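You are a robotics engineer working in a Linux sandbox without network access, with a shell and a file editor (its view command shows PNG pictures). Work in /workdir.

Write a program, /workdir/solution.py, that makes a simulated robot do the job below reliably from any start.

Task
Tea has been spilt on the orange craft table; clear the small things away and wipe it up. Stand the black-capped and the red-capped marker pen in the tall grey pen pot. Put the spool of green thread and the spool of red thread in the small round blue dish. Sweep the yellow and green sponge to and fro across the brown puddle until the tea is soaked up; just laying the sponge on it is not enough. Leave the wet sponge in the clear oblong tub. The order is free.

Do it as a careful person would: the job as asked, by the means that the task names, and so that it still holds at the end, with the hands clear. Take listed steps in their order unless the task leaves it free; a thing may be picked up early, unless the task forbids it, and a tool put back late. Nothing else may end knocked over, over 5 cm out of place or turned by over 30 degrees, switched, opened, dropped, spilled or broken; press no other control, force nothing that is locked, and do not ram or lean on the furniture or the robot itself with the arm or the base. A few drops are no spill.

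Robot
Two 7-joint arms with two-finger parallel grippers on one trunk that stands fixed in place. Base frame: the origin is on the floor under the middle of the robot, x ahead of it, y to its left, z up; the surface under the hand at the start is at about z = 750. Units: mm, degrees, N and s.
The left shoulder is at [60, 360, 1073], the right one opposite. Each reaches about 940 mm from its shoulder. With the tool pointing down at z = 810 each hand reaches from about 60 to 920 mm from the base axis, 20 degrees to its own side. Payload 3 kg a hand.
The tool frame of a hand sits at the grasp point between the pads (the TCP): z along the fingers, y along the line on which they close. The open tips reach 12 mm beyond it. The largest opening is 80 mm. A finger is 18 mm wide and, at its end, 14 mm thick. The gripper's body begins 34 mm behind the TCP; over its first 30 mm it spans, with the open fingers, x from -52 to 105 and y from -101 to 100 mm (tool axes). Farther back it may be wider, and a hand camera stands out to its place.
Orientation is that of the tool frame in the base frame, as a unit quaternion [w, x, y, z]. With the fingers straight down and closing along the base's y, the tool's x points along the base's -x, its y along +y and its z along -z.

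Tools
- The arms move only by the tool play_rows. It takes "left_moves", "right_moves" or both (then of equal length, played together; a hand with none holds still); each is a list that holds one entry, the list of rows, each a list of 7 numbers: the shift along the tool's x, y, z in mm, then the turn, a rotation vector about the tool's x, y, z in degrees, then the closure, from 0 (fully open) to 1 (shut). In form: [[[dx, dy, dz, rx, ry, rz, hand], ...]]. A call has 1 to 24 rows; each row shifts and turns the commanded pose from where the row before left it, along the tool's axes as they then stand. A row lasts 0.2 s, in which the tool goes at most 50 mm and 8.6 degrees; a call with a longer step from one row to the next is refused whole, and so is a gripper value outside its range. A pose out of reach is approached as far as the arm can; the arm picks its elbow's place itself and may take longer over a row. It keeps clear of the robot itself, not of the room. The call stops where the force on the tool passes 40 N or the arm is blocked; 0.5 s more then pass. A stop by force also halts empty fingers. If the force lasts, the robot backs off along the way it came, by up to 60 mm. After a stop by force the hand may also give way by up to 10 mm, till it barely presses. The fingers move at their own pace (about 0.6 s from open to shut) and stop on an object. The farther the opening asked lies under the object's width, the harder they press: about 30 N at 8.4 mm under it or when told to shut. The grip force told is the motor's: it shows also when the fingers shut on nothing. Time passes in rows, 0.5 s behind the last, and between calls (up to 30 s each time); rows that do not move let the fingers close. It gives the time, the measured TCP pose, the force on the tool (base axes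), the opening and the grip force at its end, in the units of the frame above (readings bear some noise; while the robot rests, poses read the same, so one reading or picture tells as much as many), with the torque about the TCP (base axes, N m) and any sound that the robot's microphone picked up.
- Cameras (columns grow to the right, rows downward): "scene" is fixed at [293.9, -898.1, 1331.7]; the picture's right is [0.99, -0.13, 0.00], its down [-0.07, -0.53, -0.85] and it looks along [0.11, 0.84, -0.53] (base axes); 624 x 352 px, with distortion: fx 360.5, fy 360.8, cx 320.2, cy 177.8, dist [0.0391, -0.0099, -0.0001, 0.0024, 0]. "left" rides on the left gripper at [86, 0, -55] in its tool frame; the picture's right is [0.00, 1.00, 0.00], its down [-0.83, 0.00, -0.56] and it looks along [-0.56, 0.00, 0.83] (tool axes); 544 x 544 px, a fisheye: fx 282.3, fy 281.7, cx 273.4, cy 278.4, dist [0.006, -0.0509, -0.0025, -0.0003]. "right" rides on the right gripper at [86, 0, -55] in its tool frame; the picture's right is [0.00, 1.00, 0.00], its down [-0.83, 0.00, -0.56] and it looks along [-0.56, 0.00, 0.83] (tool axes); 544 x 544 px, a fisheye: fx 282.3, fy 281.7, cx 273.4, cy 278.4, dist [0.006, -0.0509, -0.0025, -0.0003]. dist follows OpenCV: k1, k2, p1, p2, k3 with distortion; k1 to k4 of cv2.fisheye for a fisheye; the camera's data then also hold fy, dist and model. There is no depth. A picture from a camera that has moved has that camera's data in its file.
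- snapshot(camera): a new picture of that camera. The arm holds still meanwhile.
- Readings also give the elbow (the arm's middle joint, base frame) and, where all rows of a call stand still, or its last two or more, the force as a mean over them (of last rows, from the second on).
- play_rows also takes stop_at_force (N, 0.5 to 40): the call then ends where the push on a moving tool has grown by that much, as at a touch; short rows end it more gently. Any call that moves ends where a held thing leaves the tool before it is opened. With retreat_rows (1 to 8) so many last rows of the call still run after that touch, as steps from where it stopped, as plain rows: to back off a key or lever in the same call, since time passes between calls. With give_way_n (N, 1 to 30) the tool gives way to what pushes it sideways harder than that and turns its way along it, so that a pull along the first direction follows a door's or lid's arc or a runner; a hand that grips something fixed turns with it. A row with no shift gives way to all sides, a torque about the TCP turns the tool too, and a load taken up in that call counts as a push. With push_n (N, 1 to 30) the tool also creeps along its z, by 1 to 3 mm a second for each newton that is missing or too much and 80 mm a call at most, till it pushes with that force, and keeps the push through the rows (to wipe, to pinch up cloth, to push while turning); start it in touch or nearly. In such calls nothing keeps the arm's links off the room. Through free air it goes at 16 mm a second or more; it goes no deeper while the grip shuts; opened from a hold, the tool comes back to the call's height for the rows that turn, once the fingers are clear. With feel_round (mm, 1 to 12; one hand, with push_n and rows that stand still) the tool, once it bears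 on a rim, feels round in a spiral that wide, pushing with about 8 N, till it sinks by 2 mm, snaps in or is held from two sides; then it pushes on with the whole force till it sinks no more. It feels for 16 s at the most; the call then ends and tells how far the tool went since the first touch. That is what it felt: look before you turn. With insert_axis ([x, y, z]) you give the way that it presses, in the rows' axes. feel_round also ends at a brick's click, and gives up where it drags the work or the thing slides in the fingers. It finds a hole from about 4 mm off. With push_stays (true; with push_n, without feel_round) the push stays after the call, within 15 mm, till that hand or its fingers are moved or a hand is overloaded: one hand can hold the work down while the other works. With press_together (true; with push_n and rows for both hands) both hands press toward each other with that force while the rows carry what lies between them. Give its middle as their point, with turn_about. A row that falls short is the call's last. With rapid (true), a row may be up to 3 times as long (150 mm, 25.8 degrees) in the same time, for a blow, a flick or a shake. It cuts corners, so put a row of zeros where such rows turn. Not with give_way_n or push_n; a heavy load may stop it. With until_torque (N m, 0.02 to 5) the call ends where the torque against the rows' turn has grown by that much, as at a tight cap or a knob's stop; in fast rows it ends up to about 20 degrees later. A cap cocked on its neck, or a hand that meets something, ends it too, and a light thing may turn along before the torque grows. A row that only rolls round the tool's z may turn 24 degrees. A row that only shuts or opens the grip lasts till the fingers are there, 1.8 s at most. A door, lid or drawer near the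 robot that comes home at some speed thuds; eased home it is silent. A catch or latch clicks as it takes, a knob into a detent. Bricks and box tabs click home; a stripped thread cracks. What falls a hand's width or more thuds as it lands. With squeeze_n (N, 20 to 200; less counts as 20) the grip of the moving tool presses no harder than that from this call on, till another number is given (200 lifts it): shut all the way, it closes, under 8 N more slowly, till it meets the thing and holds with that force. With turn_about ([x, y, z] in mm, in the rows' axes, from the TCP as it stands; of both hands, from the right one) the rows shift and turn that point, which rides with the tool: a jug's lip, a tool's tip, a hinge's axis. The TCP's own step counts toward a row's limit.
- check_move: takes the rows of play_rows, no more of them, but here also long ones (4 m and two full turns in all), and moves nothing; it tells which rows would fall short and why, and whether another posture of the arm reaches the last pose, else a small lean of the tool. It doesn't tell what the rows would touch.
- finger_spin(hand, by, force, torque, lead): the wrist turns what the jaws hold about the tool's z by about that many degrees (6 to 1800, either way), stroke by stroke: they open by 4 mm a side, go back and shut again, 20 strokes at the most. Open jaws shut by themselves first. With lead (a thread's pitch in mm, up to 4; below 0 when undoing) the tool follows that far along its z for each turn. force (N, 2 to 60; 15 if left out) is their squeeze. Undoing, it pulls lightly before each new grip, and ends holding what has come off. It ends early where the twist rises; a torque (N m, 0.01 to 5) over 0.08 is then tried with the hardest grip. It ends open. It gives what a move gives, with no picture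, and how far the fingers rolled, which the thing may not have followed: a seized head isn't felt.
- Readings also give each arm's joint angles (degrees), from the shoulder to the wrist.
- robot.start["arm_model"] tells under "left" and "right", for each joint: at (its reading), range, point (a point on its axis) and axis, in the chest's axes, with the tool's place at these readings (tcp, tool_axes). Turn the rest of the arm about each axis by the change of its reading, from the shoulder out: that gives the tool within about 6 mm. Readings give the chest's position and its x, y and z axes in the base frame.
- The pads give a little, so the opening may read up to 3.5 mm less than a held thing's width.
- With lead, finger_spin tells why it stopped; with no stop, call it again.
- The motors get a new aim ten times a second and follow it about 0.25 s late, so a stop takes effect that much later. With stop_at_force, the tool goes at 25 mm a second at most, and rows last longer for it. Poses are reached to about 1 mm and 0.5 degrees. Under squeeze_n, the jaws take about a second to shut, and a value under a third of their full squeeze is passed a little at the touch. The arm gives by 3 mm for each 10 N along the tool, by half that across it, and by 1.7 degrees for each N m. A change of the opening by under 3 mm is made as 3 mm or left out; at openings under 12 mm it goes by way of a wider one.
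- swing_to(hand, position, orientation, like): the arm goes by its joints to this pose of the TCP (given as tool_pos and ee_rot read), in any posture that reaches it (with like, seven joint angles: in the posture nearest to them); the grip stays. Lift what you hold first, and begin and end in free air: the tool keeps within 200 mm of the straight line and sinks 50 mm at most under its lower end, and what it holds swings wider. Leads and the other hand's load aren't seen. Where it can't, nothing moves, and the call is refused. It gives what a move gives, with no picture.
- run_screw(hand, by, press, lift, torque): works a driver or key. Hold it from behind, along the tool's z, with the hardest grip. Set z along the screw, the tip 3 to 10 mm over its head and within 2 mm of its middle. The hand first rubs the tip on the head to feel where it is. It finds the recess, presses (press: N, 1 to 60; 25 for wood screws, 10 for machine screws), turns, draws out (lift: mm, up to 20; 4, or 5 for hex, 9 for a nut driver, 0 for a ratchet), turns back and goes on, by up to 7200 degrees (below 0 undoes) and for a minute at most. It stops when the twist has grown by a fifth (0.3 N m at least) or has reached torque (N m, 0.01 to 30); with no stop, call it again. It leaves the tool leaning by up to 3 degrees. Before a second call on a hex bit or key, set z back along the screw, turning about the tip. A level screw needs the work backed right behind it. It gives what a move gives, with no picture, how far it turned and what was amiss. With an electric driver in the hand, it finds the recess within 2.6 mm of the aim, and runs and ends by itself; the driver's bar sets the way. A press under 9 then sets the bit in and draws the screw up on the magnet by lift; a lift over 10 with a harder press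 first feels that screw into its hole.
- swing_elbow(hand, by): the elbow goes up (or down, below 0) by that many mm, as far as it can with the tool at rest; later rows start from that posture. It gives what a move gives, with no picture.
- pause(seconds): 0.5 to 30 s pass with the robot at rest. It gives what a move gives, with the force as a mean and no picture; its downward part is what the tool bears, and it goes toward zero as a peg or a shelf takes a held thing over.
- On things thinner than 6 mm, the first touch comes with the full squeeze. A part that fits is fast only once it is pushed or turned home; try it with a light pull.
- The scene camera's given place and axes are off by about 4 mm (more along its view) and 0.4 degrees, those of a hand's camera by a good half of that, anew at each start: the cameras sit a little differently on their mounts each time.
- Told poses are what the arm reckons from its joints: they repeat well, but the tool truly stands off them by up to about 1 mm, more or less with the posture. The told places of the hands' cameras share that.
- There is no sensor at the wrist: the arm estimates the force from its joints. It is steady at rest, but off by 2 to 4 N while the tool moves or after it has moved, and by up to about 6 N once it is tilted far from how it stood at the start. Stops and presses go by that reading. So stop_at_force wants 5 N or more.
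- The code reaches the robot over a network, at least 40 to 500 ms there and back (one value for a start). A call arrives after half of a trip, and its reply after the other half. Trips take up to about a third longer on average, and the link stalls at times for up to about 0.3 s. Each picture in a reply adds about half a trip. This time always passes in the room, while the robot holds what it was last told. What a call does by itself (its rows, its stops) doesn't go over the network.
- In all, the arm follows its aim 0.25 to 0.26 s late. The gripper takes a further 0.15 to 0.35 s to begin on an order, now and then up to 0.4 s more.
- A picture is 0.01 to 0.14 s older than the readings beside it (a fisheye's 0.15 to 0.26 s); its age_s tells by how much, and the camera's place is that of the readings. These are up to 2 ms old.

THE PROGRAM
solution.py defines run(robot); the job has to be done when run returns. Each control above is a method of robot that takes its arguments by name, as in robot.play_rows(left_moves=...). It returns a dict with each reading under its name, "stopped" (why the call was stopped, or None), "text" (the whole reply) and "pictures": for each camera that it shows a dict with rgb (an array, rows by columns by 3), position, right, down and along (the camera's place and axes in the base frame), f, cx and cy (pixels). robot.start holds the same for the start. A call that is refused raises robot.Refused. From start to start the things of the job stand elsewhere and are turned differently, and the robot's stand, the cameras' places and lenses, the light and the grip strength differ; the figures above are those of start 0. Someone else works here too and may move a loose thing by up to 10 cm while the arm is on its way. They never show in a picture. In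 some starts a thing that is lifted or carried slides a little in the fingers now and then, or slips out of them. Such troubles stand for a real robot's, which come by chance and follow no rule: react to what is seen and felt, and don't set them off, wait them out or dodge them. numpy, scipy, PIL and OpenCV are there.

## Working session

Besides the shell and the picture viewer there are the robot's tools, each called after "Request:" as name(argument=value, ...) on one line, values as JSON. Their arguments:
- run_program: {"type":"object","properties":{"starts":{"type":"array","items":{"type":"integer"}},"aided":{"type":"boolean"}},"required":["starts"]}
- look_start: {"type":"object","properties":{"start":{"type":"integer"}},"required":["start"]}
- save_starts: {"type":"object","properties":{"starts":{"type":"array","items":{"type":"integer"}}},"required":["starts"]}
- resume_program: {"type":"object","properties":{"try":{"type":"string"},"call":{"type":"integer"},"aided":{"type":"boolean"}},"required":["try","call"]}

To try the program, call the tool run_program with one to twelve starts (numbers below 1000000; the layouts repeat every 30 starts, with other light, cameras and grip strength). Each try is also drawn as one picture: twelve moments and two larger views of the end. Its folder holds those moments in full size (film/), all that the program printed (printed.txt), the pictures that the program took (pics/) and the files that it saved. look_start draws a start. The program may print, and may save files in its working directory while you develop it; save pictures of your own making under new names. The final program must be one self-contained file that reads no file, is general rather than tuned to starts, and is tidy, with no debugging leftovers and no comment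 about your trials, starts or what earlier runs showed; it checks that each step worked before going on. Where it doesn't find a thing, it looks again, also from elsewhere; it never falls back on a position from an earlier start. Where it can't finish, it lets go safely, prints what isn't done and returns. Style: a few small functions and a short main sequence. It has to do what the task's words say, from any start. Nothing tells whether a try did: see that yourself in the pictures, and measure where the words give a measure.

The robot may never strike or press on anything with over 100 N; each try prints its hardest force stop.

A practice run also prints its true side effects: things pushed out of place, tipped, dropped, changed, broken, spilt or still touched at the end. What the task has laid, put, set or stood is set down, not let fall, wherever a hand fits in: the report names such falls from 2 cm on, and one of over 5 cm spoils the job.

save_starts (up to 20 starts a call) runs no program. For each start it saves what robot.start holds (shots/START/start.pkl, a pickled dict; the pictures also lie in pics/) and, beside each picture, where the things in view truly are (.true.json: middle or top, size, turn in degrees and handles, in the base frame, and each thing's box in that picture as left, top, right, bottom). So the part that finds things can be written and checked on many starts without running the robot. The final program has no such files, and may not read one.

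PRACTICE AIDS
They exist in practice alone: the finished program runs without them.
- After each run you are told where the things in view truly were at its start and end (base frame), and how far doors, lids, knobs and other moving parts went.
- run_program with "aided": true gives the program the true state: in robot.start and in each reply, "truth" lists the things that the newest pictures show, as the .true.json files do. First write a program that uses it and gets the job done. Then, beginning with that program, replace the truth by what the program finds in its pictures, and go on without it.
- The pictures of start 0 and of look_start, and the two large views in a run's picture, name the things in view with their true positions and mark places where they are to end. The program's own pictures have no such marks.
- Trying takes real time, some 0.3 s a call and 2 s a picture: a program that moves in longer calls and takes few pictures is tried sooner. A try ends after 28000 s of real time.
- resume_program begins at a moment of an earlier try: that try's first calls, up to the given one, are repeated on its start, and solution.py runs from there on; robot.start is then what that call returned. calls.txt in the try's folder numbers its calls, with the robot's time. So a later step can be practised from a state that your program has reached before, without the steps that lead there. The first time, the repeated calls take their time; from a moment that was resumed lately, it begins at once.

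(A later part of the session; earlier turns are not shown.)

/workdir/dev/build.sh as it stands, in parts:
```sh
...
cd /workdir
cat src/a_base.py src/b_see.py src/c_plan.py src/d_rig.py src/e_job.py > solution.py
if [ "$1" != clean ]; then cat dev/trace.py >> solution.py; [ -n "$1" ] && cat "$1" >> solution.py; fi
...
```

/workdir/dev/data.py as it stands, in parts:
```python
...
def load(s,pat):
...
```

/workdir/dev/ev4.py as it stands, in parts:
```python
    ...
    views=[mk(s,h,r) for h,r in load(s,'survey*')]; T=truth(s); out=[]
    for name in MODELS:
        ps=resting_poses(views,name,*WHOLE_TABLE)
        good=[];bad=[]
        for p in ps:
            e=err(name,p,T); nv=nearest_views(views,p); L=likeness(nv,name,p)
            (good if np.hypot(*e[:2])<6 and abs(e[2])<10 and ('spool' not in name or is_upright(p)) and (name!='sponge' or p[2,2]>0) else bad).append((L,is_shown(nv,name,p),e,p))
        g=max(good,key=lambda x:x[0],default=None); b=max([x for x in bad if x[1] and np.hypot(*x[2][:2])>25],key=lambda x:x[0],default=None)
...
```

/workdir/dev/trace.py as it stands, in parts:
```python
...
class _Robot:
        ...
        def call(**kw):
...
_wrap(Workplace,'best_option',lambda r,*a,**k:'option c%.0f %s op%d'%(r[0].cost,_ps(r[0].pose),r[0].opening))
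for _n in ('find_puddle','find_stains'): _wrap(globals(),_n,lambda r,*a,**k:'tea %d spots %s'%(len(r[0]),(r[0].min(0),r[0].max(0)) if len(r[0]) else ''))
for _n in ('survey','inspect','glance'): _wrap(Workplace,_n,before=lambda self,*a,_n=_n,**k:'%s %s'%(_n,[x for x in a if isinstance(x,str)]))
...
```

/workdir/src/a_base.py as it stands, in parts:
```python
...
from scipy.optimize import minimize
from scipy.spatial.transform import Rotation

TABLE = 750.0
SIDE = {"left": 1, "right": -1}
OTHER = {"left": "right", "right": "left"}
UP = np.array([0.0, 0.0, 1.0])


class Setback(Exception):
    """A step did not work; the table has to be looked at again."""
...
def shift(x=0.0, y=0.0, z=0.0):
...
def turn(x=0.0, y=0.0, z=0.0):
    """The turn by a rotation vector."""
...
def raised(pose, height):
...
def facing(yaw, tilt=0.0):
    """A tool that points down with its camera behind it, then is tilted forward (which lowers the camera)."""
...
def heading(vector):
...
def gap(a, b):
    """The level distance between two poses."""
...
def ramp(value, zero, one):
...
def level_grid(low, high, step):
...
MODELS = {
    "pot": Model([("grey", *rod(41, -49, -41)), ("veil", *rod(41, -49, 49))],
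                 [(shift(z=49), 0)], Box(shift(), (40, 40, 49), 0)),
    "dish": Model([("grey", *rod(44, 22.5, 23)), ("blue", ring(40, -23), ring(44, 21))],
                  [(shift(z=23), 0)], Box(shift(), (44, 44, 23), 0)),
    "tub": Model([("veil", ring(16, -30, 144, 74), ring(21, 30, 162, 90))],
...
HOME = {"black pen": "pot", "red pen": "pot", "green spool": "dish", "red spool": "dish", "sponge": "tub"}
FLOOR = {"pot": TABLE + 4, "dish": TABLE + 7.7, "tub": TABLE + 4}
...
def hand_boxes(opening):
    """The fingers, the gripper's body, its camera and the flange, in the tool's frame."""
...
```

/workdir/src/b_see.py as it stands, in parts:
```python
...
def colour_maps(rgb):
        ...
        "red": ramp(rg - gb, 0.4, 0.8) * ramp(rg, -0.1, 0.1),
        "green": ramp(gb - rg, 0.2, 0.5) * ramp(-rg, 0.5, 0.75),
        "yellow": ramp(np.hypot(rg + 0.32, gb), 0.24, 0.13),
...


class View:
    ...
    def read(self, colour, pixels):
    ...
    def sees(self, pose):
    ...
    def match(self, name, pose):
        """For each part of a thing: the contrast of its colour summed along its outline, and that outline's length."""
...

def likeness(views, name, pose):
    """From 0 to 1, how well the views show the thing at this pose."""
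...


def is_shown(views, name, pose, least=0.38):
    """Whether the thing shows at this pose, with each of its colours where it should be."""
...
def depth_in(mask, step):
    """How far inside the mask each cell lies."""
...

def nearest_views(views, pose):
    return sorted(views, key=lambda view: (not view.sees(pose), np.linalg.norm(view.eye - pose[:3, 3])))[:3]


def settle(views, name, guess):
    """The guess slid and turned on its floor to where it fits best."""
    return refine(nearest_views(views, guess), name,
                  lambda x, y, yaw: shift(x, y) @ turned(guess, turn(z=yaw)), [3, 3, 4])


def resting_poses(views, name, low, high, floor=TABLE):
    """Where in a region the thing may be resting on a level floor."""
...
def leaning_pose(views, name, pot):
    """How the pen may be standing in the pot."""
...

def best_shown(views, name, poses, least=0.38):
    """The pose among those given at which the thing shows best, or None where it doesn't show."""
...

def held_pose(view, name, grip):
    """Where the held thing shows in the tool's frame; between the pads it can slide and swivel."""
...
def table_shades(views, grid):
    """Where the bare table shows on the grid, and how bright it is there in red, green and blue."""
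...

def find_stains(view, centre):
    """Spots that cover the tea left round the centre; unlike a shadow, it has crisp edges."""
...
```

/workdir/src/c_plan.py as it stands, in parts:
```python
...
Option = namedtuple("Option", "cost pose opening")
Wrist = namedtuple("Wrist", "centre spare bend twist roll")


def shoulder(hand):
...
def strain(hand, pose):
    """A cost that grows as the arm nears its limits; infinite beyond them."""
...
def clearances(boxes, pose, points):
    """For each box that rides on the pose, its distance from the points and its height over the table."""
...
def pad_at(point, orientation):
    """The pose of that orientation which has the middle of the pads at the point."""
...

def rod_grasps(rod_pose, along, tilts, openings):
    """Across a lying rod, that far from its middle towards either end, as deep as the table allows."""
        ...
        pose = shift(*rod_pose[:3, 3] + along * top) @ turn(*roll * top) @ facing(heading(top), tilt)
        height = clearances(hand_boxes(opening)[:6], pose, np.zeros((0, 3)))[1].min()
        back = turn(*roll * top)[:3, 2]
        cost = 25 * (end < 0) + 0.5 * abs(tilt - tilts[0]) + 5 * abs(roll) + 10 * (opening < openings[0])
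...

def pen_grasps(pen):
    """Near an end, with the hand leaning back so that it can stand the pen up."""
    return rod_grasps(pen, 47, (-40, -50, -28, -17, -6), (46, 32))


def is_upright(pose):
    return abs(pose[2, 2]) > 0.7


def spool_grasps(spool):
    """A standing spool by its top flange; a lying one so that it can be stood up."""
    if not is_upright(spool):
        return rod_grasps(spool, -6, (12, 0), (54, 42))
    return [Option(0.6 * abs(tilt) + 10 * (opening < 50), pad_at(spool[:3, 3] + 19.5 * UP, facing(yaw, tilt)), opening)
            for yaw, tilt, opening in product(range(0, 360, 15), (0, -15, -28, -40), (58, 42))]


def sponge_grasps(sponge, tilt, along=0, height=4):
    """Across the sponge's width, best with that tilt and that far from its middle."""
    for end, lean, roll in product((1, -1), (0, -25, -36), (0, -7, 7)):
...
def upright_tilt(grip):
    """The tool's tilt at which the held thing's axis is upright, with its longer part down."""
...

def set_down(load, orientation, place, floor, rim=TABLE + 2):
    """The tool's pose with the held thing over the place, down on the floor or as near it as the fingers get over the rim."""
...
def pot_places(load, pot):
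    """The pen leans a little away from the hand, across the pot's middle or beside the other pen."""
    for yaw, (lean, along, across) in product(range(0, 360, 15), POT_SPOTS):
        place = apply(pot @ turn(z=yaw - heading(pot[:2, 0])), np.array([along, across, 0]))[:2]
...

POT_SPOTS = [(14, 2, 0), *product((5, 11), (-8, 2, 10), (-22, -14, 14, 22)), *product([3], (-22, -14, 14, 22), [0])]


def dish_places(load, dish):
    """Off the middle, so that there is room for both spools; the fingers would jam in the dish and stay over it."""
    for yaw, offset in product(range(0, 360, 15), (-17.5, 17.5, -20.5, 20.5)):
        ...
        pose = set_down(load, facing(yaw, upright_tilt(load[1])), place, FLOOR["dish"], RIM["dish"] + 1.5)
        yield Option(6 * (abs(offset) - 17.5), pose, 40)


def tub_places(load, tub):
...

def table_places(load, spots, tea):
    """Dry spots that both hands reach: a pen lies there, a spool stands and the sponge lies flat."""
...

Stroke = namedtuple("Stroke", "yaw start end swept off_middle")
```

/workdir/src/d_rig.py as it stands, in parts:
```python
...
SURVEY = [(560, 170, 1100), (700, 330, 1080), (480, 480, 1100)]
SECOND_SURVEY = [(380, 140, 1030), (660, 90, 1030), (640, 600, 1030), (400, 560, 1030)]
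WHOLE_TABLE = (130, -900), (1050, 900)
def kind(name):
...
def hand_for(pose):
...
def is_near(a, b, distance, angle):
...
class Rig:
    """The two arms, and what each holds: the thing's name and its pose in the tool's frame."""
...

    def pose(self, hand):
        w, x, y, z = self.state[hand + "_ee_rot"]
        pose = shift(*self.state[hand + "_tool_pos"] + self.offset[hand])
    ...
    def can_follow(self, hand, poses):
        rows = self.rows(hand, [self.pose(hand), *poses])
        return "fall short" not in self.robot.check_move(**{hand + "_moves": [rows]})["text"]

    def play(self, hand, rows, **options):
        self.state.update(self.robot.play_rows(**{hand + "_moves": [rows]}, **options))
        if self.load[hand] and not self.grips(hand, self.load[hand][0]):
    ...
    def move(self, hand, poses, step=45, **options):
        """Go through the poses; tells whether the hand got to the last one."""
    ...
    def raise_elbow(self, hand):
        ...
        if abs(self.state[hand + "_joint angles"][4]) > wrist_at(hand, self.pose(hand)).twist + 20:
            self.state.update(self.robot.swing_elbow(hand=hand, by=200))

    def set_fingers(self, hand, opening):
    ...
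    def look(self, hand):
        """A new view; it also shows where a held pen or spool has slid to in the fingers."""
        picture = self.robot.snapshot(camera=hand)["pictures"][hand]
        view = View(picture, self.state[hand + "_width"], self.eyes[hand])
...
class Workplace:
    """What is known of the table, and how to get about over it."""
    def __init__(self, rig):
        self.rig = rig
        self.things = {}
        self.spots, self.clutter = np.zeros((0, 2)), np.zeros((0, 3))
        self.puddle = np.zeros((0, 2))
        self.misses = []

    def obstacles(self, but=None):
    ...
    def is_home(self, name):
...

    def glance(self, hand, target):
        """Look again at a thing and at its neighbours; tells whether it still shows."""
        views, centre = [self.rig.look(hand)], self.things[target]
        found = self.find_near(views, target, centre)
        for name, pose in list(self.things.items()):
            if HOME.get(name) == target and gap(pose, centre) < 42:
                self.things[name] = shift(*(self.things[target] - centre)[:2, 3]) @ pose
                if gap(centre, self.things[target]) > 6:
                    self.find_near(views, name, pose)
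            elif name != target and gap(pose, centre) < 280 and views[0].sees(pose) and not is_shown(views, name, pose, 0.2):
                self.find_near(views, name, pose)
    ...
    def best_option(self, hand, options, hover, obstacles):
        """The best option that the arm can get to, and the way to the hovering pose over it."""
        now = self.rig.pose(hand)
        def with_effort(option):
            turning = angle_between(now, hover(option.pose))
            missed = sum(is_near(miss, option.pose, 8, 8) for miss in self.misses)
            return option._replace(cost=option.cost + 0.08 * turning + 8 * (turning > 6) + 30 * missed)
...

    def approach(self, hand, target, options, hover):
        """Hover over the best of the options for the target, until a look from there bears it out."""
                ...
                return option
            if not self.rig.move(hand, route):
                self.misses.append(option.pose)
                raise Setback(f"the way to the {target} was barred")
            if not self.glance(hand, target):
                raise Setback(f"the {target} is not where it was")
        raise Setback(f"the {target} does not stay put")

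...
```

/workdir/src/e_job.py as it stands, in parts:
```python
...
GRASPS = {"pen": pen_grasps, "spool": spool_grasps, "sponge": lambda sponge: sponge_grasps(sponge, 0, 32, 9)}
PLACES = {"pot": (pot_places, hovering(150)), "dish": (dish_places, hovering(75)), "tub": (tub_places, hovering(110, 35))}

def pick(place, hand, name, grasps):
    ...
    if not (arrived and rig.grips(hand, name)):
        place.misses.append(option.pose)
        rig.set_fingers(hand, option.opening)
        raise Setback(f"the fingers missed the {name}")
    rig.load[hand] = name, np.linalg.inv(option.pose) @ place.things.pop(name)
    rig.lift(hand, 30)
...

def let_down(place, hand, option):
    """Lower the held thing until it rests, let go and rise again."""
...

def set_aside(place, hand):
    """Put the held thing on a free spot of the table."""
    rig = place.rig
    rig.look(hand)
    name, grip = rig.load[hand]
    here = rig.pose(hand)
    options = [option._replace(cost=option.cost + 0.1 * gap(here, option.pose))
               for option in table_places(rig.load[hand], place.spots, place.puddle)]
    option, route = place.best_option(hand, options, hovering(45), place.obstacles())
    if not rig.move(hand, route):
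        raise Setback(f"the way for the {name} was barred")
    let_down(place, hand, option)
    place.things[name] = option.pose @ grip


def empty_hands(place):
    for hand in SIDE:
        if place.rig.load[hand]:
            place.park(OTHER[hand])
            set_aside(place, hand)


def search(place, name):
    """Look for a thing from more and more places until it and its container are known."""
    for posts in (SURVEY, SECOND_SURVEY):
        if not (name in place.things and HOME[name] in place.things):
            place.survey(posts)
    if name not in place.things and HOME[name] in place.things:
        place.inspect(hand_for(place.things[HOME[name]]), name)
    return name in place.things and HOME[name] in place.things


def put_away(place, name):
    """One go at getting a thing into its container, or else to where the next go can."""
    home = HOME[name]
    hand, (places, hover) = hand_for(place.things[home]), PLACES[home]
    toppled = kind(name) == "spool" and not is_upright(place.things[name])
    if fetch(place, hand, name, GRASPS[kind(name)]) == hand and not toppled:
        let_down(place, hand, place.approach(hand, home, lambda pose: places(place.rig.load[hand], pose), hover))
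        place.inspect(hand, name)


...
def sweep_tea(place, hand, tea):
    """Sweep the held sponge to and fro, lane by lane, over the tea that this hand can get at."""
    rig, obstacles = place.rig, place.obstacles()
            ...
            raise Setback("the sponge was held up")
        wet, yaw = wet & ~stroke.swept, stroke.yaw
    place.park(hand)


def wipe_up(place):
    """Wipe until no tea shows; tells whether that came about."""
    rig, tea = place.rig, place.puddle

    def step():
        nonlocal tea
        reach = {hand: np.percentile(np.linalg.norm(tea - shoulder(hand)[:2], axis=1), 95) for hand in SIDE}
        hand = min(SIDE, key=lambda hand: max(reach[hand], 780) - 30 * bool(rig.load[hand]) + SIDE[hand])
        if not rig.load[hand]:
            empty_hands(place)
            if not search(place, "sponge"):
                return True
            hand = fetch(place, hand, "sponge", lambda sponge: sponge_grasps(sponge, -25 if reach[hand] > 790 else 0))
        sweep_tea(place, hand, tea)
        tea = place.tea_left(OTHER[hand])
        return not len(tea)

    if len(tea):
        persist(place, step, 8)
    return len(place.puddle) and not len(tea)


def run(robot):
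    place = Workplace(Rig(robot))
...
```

View /workdir/view/m.png

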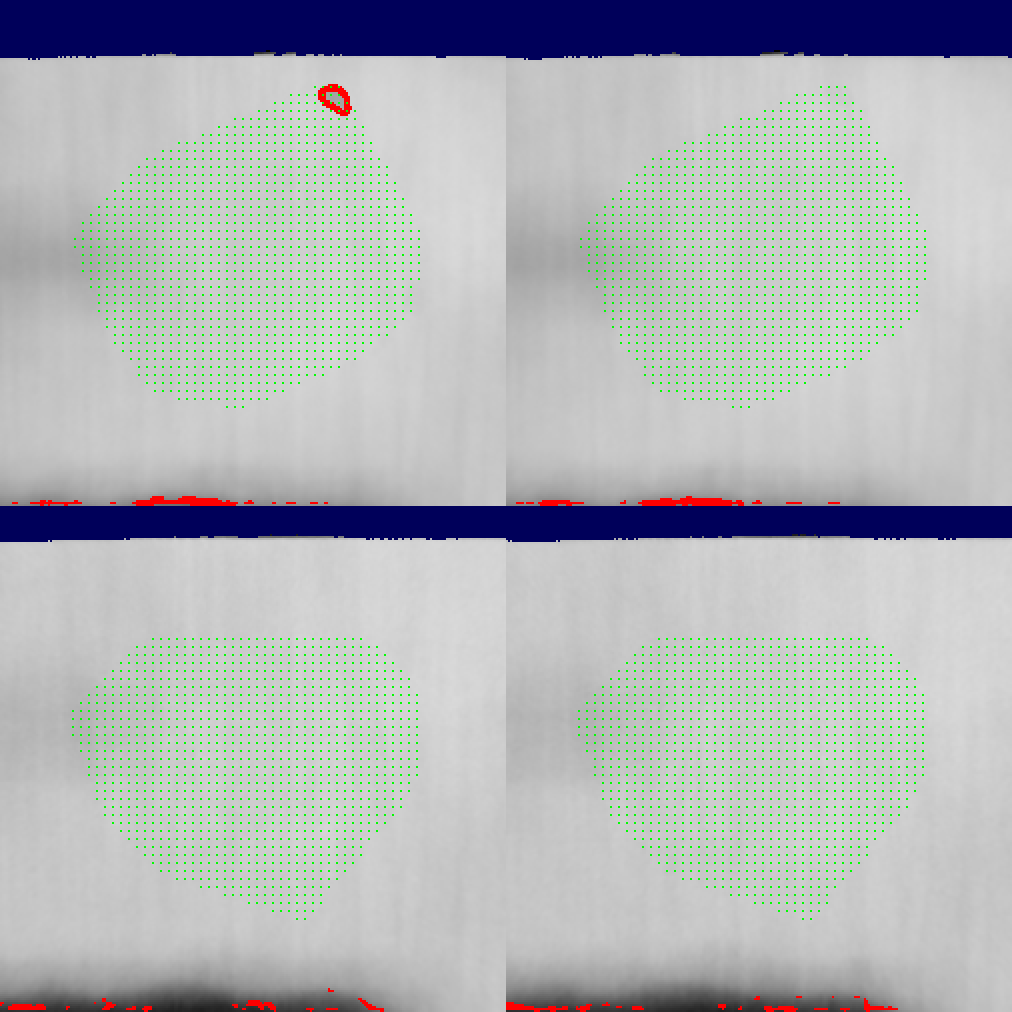

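```bash
cd /workdir; rm -rf src_v2; cp -r src src_v2; cat > /tmp/ed.py <<'E'
import re
def sub(f,a,b,n=1):
    p='/workdir/src/'+f; s=open(p).read()
    assert s.count(a)>=1,(f,a)
    assert n!=1 or s.count(a)==1,(f,a,s.count(a))
    open(p,'w').write(s.replace(a,b))
def redef(f,name,new,indent=''):
    p='/workdir/src/'+f; s=open(p).read()
    m=re.search(r'^%sdef %s\(.*?(?=^(?:%s)?\S|\Z)'%(indent,name,indent),s,re.S|re.M); assert m,(f,name)
    tail=re.search(r'\n*\Z',m.group(0)).group(0)
    open(p,'w').write(s[:m.start()]+(new.strip('\n')+tail if new.strip() else '')+s[m.end():])
E
cat > /tmp/e1.py <<'E'
exec(open('/tmp/ed.py').read())
B='b_see.py'
sub(B,'ramp(gb - rg, 0.2, 0.5) * ramp(-rg, 0.5, 0.75)','ramp(gb - rg, 0.2, 0.5) * ramp(-rg - r / 4, 0.55, 0.8)')
redef(B,'nearest_views','')
redef(B,'likeness','''
def nearest_views(views, pose):
    return sorted(views, key=lambda view: (not view.sees(pose), np.linalg.norm(view.eye - pose[:3, 3])))[:3]


def likeness(views, name, pose):
    """From 0 to 1, how well the views show the thing at this pose."""
    contrast, length = sum(view.match(name, pose) for view in views).sum(axis=0)
    return contrast / (length + 25)
''')
redef(B,'is_shown','''
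def is_shown(views, name, pose, least, telling=-np.inf):
    """Whether the thing shows at this pose with each colour in its place, and with that much of its telling part."""
    found = sum(view.match(name, pose) for view in nearest_views(views, pose))
    colours = np.array([part[0] for part in MODELS[name].parts])
    contrast, length = np.array([found[colours == colour].sum(axis=0) for colour in set(colours)]).T
    return found[0, 0] > telling and contrast.sum() > least * (length.sum() + 25) and all(contrast > least / 2 * length - 8)
''')
redef(B,'best_shown','')
redef(B,'find_stains','''
def find_stains(view, puddle):
    """Spots that cover the tea left where the puddle was; unlike a shadow, it has crisp edges."""
    step = 1.5
    grid = level_grid(puddle.min(axis=0) - 60, puddle.max(axis=0) + 60, step)
    bare, shade = table_shades([view], grid)

    def slope(blur):
        return np.hypot(*np.gradient(cv2.GaussianBlur(shade[..., :2].mean(axis=2), (0, 0), blur / step), step))

    near = KDTree(puddle).query(grid)[0] < 30
    edges = near & (slope(1.5) - slope(6) > 0.012) & (depth_in(bare & (shade[..., 0] > -0.65), step) > 7)
    stains = depth_in(depth_in(~edges, step) < 20, step) > 14
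    return grid[::4, ::4][stains[::4, ::4]]
''')
sub('a_base.py','from scipy.spatial.transform','from scipy.spatial import KDTree\nfrom scipy.spatial.transform')

C='c_plan.py'
redef(C,'rod_grasps','''
def rod_grasps(rod_pose, end, along, tilts, openings):
    """Across a lying rod, that far from its middle towards one end, as deep as the table allows."""
    top = end * rod_pose[:3, 2]
    for tilt, roll, opening in product(tilts, (0, -5, 5, -9, 9), openings):
        pose = shift(*rod_pose[:3, 3] + along * top) @ turn(*roll * top) @ facing(heading(top), tilt)
        height = clearances(hand_boxes(opening)[:6], pose, NOTHING)[1].min()
        back = turn(*roll * top)[:3, 2]
        cost = 0.5 * abs(tilt - tilts[0]) + 5 * abs(roll) + 10 * (opening < openings[0])
        yield Option(cost, shift(*back * (2 - height) / back[2]) @ pose, opening)
''')
redef(C,'pen_grasps','''
def pen_grasps(pen):
    """By the cap, with the hand leaning back so that it can stand the pen up; other grasps only serve to move it."""
    yield from rod_grasps(pen, 1, 47, (-40, -50, -28), (46, 32))
    for end, along, tilts in ((1, 35, (0, -15, 15)), (-1, 10, (0, -15, -30, -45, 15))):
        for option in rod_grasps(pen, end, along, tilts, (46, 32)):
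            yield option._replace(cost=option.cost + 55)
''')
redef(C,'is_upright','')
redef(C,'spool_grasps','''
def spool_grasps(spool):
    """By a flange, as the thread clings to the pads; a lying spool so that it can be stood up."""
    if abs(spool[2, 2]) < 0.7:
        for end in (1, -1):
            yield from rod_grasps(spool, end, -19.5, (24, 14), (54, 42))
    else:
        for yaw, tilt, opening in product(range(0, 360, 15), (0, -15, -28, -40), (58, 42)):
            yield Option(0.6 * abs(tilt) + 10 * (opening < 50), pad_at(spool[:3, 3] + 19.5 * UP, facing(yaw, tilt)), opening)
''')
sub(C,'''def set_down(''','''def can_stand(name, grip):
    """Whether the thing is held so that it can go into its container: a pen by its cap, and the hand not too flat."""
    if "pen" in name:
        return grip[:3, 2] @ grip[:3, 3] < -25 and upright_tilt(grip) < 68
    return abs(upright_tilt(grip)) < 50


def set_down(''')
sub(C,'np.zeros((0, 3)))[1]\n    return shift(z=max','NOTHING)[1]\n    return shift(z=max')
sub('a_base.py','UP = np.array([0.0, 0.0, 1.0])\n','UP = np.array([0.0, 0.0, 1.0])\nNOTHING = np.zeros((0, 3))\n')
sub(C,'''POT_SPOTS = [(14, 2, 0), *product((5, 11), (-8, 2, 10), (-22, -14, 14, 22)), *product([3], (-22, -14, 14, 22), [0])]


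''','')
sub(C,'''    for yaw, (lean, along, across) in product(range(0, 360, 15), POT_SPOTS):''','''    spots = [(14, 2, 0), *product((5, 11), (-8, 2, 10), (-22, -14, 14, 22)), *product([3], (-22, -14, 14, 22), [0])]
    for yaw, (lean, along, across) in product(range(0, 360, 15), spots):''')
sub(C,'''        yield Option(6 * (abs(offset) - 17.5), pose, 40)
''','''        yield Option(6 * (abs(offset) - 17.5), pose, 40)
        yield Option(300, shift(z=24) @ pose, 40)
''')
sub(C,'''"""Off the middle, so that there is room for both spools; the fingers would jam in the dish and stay over it."""''','''"""Off the middle, to leave room for both spools, or else onto a lying one; the fingers stay over the rim."""''')
redef(C,'table_places','''
def table_places(load, spots, tea, obstacles):
    """Dry and roomy spots: a pen lies there, a spool stands and the sponge lies flat."""
    name, grip = load
    tilt = upright_tilt(grip) - 90 if "pen" in name else max(upright_tilt(grip), -66)
    wet, room = (KDTree(points).query(spots)[0] for points in (tea, obstacles[:, :2]))
    for yaw in range(0, 360, 30):
        pose = set_down(load, facing(yaw, tilt), np.zeros(2), TABLE - 1)
        for spot, cost in zip(spots, 160 * ramp(wet, 80, 0) + 70 * ramp(room, 140, 0)):
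            yield Option(cost, shift(*spot) @ pose, 80 if name == "sponge" else 44)
''')
sub(C,'''

Stroke = namedtuple("Stroke", "yaw start end swept off_middle")
''','')
sub(C,'''Wrist = namedtuple("Wrist", "centre spare bend twist roll")
''','''Wrist = namedtuple("Wrist", "centre spare bend twist roll")
Stroke = namedtuple("Stroke", "yaw start end swept off_middle")
''')

D='d_rig.py'
sub(D,'''    def pose(self, hand):
''','''    def call(self, control, **arguments):
        try:
            return getattr(self.robot, control)(**arguments)
        except self.robot.Refused as refusal:
            raise Setback(f"the robot refused: {refusal}") from refusal

    def pose(self, hand):
''')
sub(D,'self.robot.check_move(**{','self.call("check_move", **{')
sub(D,'self.robot.play_rows(**{','self.call("play_rows", **{')
sub(D,'self.robot.swing_elbow(hand','self.call("swing_elbow", hand')
sub(D,'self.robot.snapshot(camera','self.call("snapshot", camera')
sub(D,'np.zeros((0, 2)), np.zeros((0, 3))','np.zeros((0, 2)), NOTHING')
redef(D,'find','''
    def note(self, name, pose):
        """A container takes along what is in it."""
        for content in HOME:
            if HOME[content] == name and self.is_home(content):
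                self.things[content] = shift(*(pose - self.things[name])[:2, 3]) @ self.things[content]
        self.things[name] = pose

    def find(self, views, name, low, high):
        """Note where the thing shows in a region; the less it is expected at a place, the better it has to show."""
        guesses = [(pose, 0.5, 10) for pose in resting_poses(views, name, low, high)]
        home = self.things.get(HOME.get(name))
        if home is not None and np.all((low < home[:2, 3]) & (home[:2, 3] < high)):
            guesses += [(pose, 0.36, 10) for pose in poses_at_home(views, name, home)]
        if name in self.things:
            guesses.append((settle(views, name, self.things[name]), 0.36))
        shown = [guess[0] for guess in guesses if is_shown(views, name, *guess)]
        if shown:
            self.note(name, max(shown, key=lambda pose: likeness(nearest_views(views, pose), name, pose)))
        return bool(shown)
''','    ')
sub(B,'''def held_pose(''','''def poses_at_home(views, name, home):
    """How the thing may be resting in its container."""
    if "pen" in name:
        return [leaning_pose(views, name, home)]
    return resting_poses(views, name, home[:2, 3] - 27, home[:2, 3] + 27, FLOOR[HOME[name]])


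def held_pose(''')
sub(D,'''        self.things = {}
        complete = all([self.find(views, name, *WHOLE_TABLE) for name in MODELS if name not in held])
        self.hide_things(views)
        if complete or not len(self.spots):
''','''        for name in MODELS:
            if not (name in held or self.find(views, name, *WHOLE_TABLE) or self.is_home(name)):
                self.things.pop(name, None)
        self.hide_things(views)
        if len(self.things) + len(held) == len(MODELS) or not len(self.spots):
''')
redef(D,'glance','''
    def glance(self, hand, target):
        """Look again at a thing and at its neighbours; tells whether it still shows."""
        views, centre = [self.rig.look(hand)], self.things[target]
        found = self.find_near(views, target, centre)
        for name, pose in list(self.things.items()):
            if name != target and gap(pose, centre) < 280 and views[0].sees(pose) and not is_shown(views, name, pose, 0.2):
                self.find_near(views, name, pose)
        return found
''','    ')
sub(D,'''            if not self.rig.move(hand, route):
                self.misses.append(option.pose)
                raise Setback(f"the way to the {target} was barred")
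            if not self.glance(hand, target):
                raise Setback(f"the {target} is not where it was")
''','''            if not self.rig.move(hand, route):
                self.give_up(option, f"the way to the {target} was barred")
            if not self.glance(hand, target):
                self.give_up(option, f"the {target} is not where it was")
''')
sub(D,'''    def approach(''','''    def give_up(self, option, reason):
        """The next go will shun this option."""
        self.misses.append(option.pose)
        raise Setback(reason)

    def approach(''')
sub(D,'is_near(miss, option.pose, 8, 8)','is_near(miss, option.pose, 10, 20)')
sub(D,'find_stains(view, centre)','find_stains(view, self.puddle)')

J='e_job.py'
redef(J,'hovering','''
def hovering(rise, low=-90, high=90):
    """How to hover over a pose: that much higher, with the tilt brought into a range from which the camera sees it."""
    def hover(pose):
        tilt = np.degrees(np.arcsin(-pose[2, 0]))
        return shift(z=rise) @ pose @ turn(y=tilt - np.clip(tilt, low, high))

    return hover
''')
sub(J,'''PLACES = {"pot": (pot_places, hovering(150)), "dish": (dish_places, hovering(75)), "tub": (tub_places, hovering(110, 35))}''',
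'''PLACES = {"pot": (pot_places, hovering(150, high=25)), "dish": (dish_places, hovering(75)),
          "tub": (tub_places, hovering(110, low=-5))}''')
sub(J,'''        place.misses.append(option.pose)
        rig.set_fingers(hand, option.opening)
        raise Setback(f"the fingers missed the {name}")
''','''        rig.set_fingers(hand, option.opening)
        place.give_up(option, f"the fingers missed the {name}")
''')
redef(J,'let_down','''
def let_down(place, hand, option, container=None):
    """Lower the held thing until it rests, let go and rise again."""
    rig, hover = place.rig, place.rig.pose(hand)
    name, over = rig.load[hand][0], raised(option.pose, hover[2, 3])
    if not is_near(hover, over, 15, 5):
        rig.move(hand, [over])
    if rig.move(hand, [over, shift(z=7) @ option.pose], stop_at_force=10):
        rig.move(hand, [option.pose], step=1.5, stop_at_force=6)
    if rig.pose(hand)[2, 3] > option.pose[2, 3] + 12:
        place.give_up(option, f"something is in the way of the {name}")
    if container and likeness([rig.look(hand)], container, place.things[container]) < 0.13:
        place.give_up(option, f"the {container} is no longer under the {name}")
    rig.load[hand] = None
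    rig.set_fingers(hand, option.opening)
    rig.move(hand, [over, hover], step=25)
''')
redef(J,'set_aside','''
def set_aside(place, hand):
    """Put the held thing on the table, so that the hand on its container's side can take it well."""
    rig, obstacles = place.rig, place.obstacles()
    rig.look(hand)
    (name, grip), here = rig.load[hand], rig.pose(hand)
    taker = hand_for(place.things.get(HOME[name], here))

    def with_next_grasp(option):
        grasp = next(GRASPS[kind(name)](option.pose @ grip))
        return option._replace(cost=option.cost + 0.1 * gap(here, option.pose) + min(3 * strain(taker, grasp.pose), 200))

    spots = place.spots[np.linalg.norm(place.spots - shoulder(hand)[:2], axis=1) < 800]
    options = map(with_next_grasp, table_places(rig.load[hand], spots, place.puddle, obstacles))
    option, route = place.best_option(hand, options, hovering(45), obstacles)
    if not rig.move(hand, route):
        place.give_up(option, f"the way for the {name} was barred")
    let_down(place, hand, option)
    place.things[name] = option.pose @ grip
''')
redef(J,'search','''
def search(place, name):
    """Look for a thing from more and more places until it and its container are known."""
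    for posts in (SURVEY, SECOND_SURVEY):
        if not (name in place.things and HOME[name] in place.things):
            place.survey(posts)
        if name not in place.things and HOME[name] in place.things:
            place.inspect(hand_for(place.things[HOME[name]]), name)
    return name in place.things and HOME[name] in place.things
''')
redef(J,'put_away','''
def put_away(place, name):
    """One go at getting a thing into its container, or at least into a hand that can set it down handier."""
    home, rig = HOME[name], place.rig
    hand, (places, hover) = hand_for(place.things[home]), PLACES[home]
    if fetch(place, hand, name, GRASPS[kind(name)]) == hand and can_stand(*rig.load[hand]):
        let_down(place, hand, place.approach(hand, home, lambda pose: places(rig.load[hand], pose), hover), home)
        place.inspect(hand, name)
''')
sub(J,'''    """Sweep the held sponge to and fro, lane by lane, over the tea that this hand can get at."""''','''    """Sweep the held sponge to and fro, lane by lane, over the tea; tells whether this hand could get at any."""''')
sub(J,'''        wet, yaw = wet & ~stroke.swept, stroke.yaw
    place.park(hand)
''','''        wet, yaw = wet & ~stroke.swept, stroke.yaw
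    place.park(hand)
    return not wet.all()
''')
redef(J,'wipe_up','''
def wipe_up(place):
    """Wipe until no tea shows; tells whether that came about."""
    rig, tea, hands = place.rig, place.puddle, set(SIDE)

    def step():
        nonlocal tea
        reach = {hand: np.percentile(np.linalg.norm(tea - shoulder(hand)[:2], axis=1), 95) for hand in SIDE}
        hand = min(hands, key=lambda hand: max(reach[hand], 780) - 30 * bool(rig.load[hand]) + SIDE[hand])
        if not rig.load[hand]:
            empty_hands(place)
            if not search(place, "sponge"):
                return True
            hand = fetch(place, hand, "sponge", lambda sponge: sponge_grasps(sponge, -25 if reach[hand] > 790 else 0))
        if not sweep_tea(place, hand, tea):
            hands.discard(hand)
        tea = place.tea_left(OTHER[hand])
        return not (len(tea) and hands)

    if len(tea):
        persist(place, step, 8)
    return len(place.puddle) and not len(tea)
''')
redef(J,'run','''
def withdraw(place):
    """Let go of whatever is held and look the table over from the parking places."""
    def step():
        empty_hands(place)
        place.survey()
        return True

    persist(place, step, 3)


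def run(robot):
    place = Workplace(Rig(robot))
    for name in ("black pen", "red pen", "green spool", "red spool"):
        stow(place, name)
    dry = wipe_up(place)
    stow(place, "sponge")
    withdraw(place)
    astray = [name for name in HOME if name in place.things and not place.is_home(name)]
    if astray:
        for name in astray:
            stow(place, name)
        withdraw(place)
    undone = [f"the {name} is not seen in the {HOME[name]}" for name in HOME if not place.is_home(name)]
    undone += [] if dry else ["the tea is not seen to be wiped up"]
    print("not done: " + "; ".join(undone) if undone else "done")
''')
E
python3 /tmp/e1.py && sed -i "s/'tea %d spots %s'%(len(r\[0\]),(r\[0\].min(0),r\[0\].max(0)) if len(r\[0\]) else '')/'tea %d spots %s'%(len(r),(r.min(0).round(),r.max(0).round()) if len(r) else '')/" dev/trace.py && dev/build.sh; cat dev/ev4.py; cat dev/p1.py
```

```text
1289 solution.py
import sys; sys.path.insert(0,'dev')
from ev2 import *
for s in range(int(sys.argv[1]),int(sys.argv[2])):
    t0=time.time()
    views=[mk(s,h,r) for h,r in load(s,'survey*')]; T=truth(s); out=[]
    for name in MODELS:
        ps=resting_poses(views,name,*WHOLE_TABLE)
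        good=[];bad=[]
        for p in ps:
            e=err(name,p,T); nv=nearest_views(views,p); L=likeness(nv,name,p)
            (good if np.hypot(*e[:2])<6 and abs(e[2])<10 and ('spool' not in name or is_upright(p)) and (name!='sponge' or p[2,2]>0) else bad).append((L,is_shown(nv,name,p),e,p))
        g=max(good,key=lambda x:x[0],default=None); b=max([x for x in bad if x[1] and np.hypot(*x[2][:2])>25],key=lambda x:x[0],default=None)
        best=best_shown(views,name,ps)
        out.append('%s:%s%s%s'%(name[:5],'MISS' if g is None else '%.2f(%.0f,%.0f)'%(g[0],*g[2][:2]),'' if b is None else '/F%.2f@%d,%d'%(b[0],*b[3][:2,3]),'' if g is not None and best is g[3] else ' WRONG'))
    pd=find_puddle(views[::3])
    print(s,' '.join(out),len(pd),'%.0fs'%(time.time()-t0),flush=True)
import sys; sys.path.insert(0,'dev')
from t21 import *
def first(hand,options,load,obs):
    for o in ranked(hand,list(options),load,obs): return o
def desc(hand,o):
    if o is None: return 'NONE'
    w=wrist_at(hand,o.pose); s=lean_and_yaw(o.pose)
    return 'c%.0f(sp%.0f b%.0f tw%.0f r%.0f lean%.0f op%d)'%(o.cost,w.spare,w.bend,w.twist,w.roll,np.hypot(*s[3:5]),o.opening)
for s in range(int(sys.argv[1]),int(sys.argv[2])):
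    d=world(s); W=Workplace(None); W.things=dict(d['things']); W.clutter=d['clutter']; W.spots=d['spots']; W.puddle=d['tea']
    print('== start',s,'layout',s%30)
    for name in HOME:
        t0=time.time()
        home=HOME[name]; hand=hand_for(W.things[home])
        o=first(hand,GRASPS[name.split()[-1]](W.things[name]),None,W.obstacles(but=name))
        line='  %-11s %s %s pick %s'%(name,hand,W.things[name][:2,3].round(),desc(hand,o))
        if o:
            load=(name,np.linalg.inv(o.pose)@W.things.pop(name))
            p=first(hand,PLACES[home][0](load,W.things[home]),load,W.obstacles())
            line+=' place %s'%desc(hand,p)
            if p: W.things[name]=p.pose@load[1]
        print(line,'%.1fs'%(time.time()-t0),flush=True)
```

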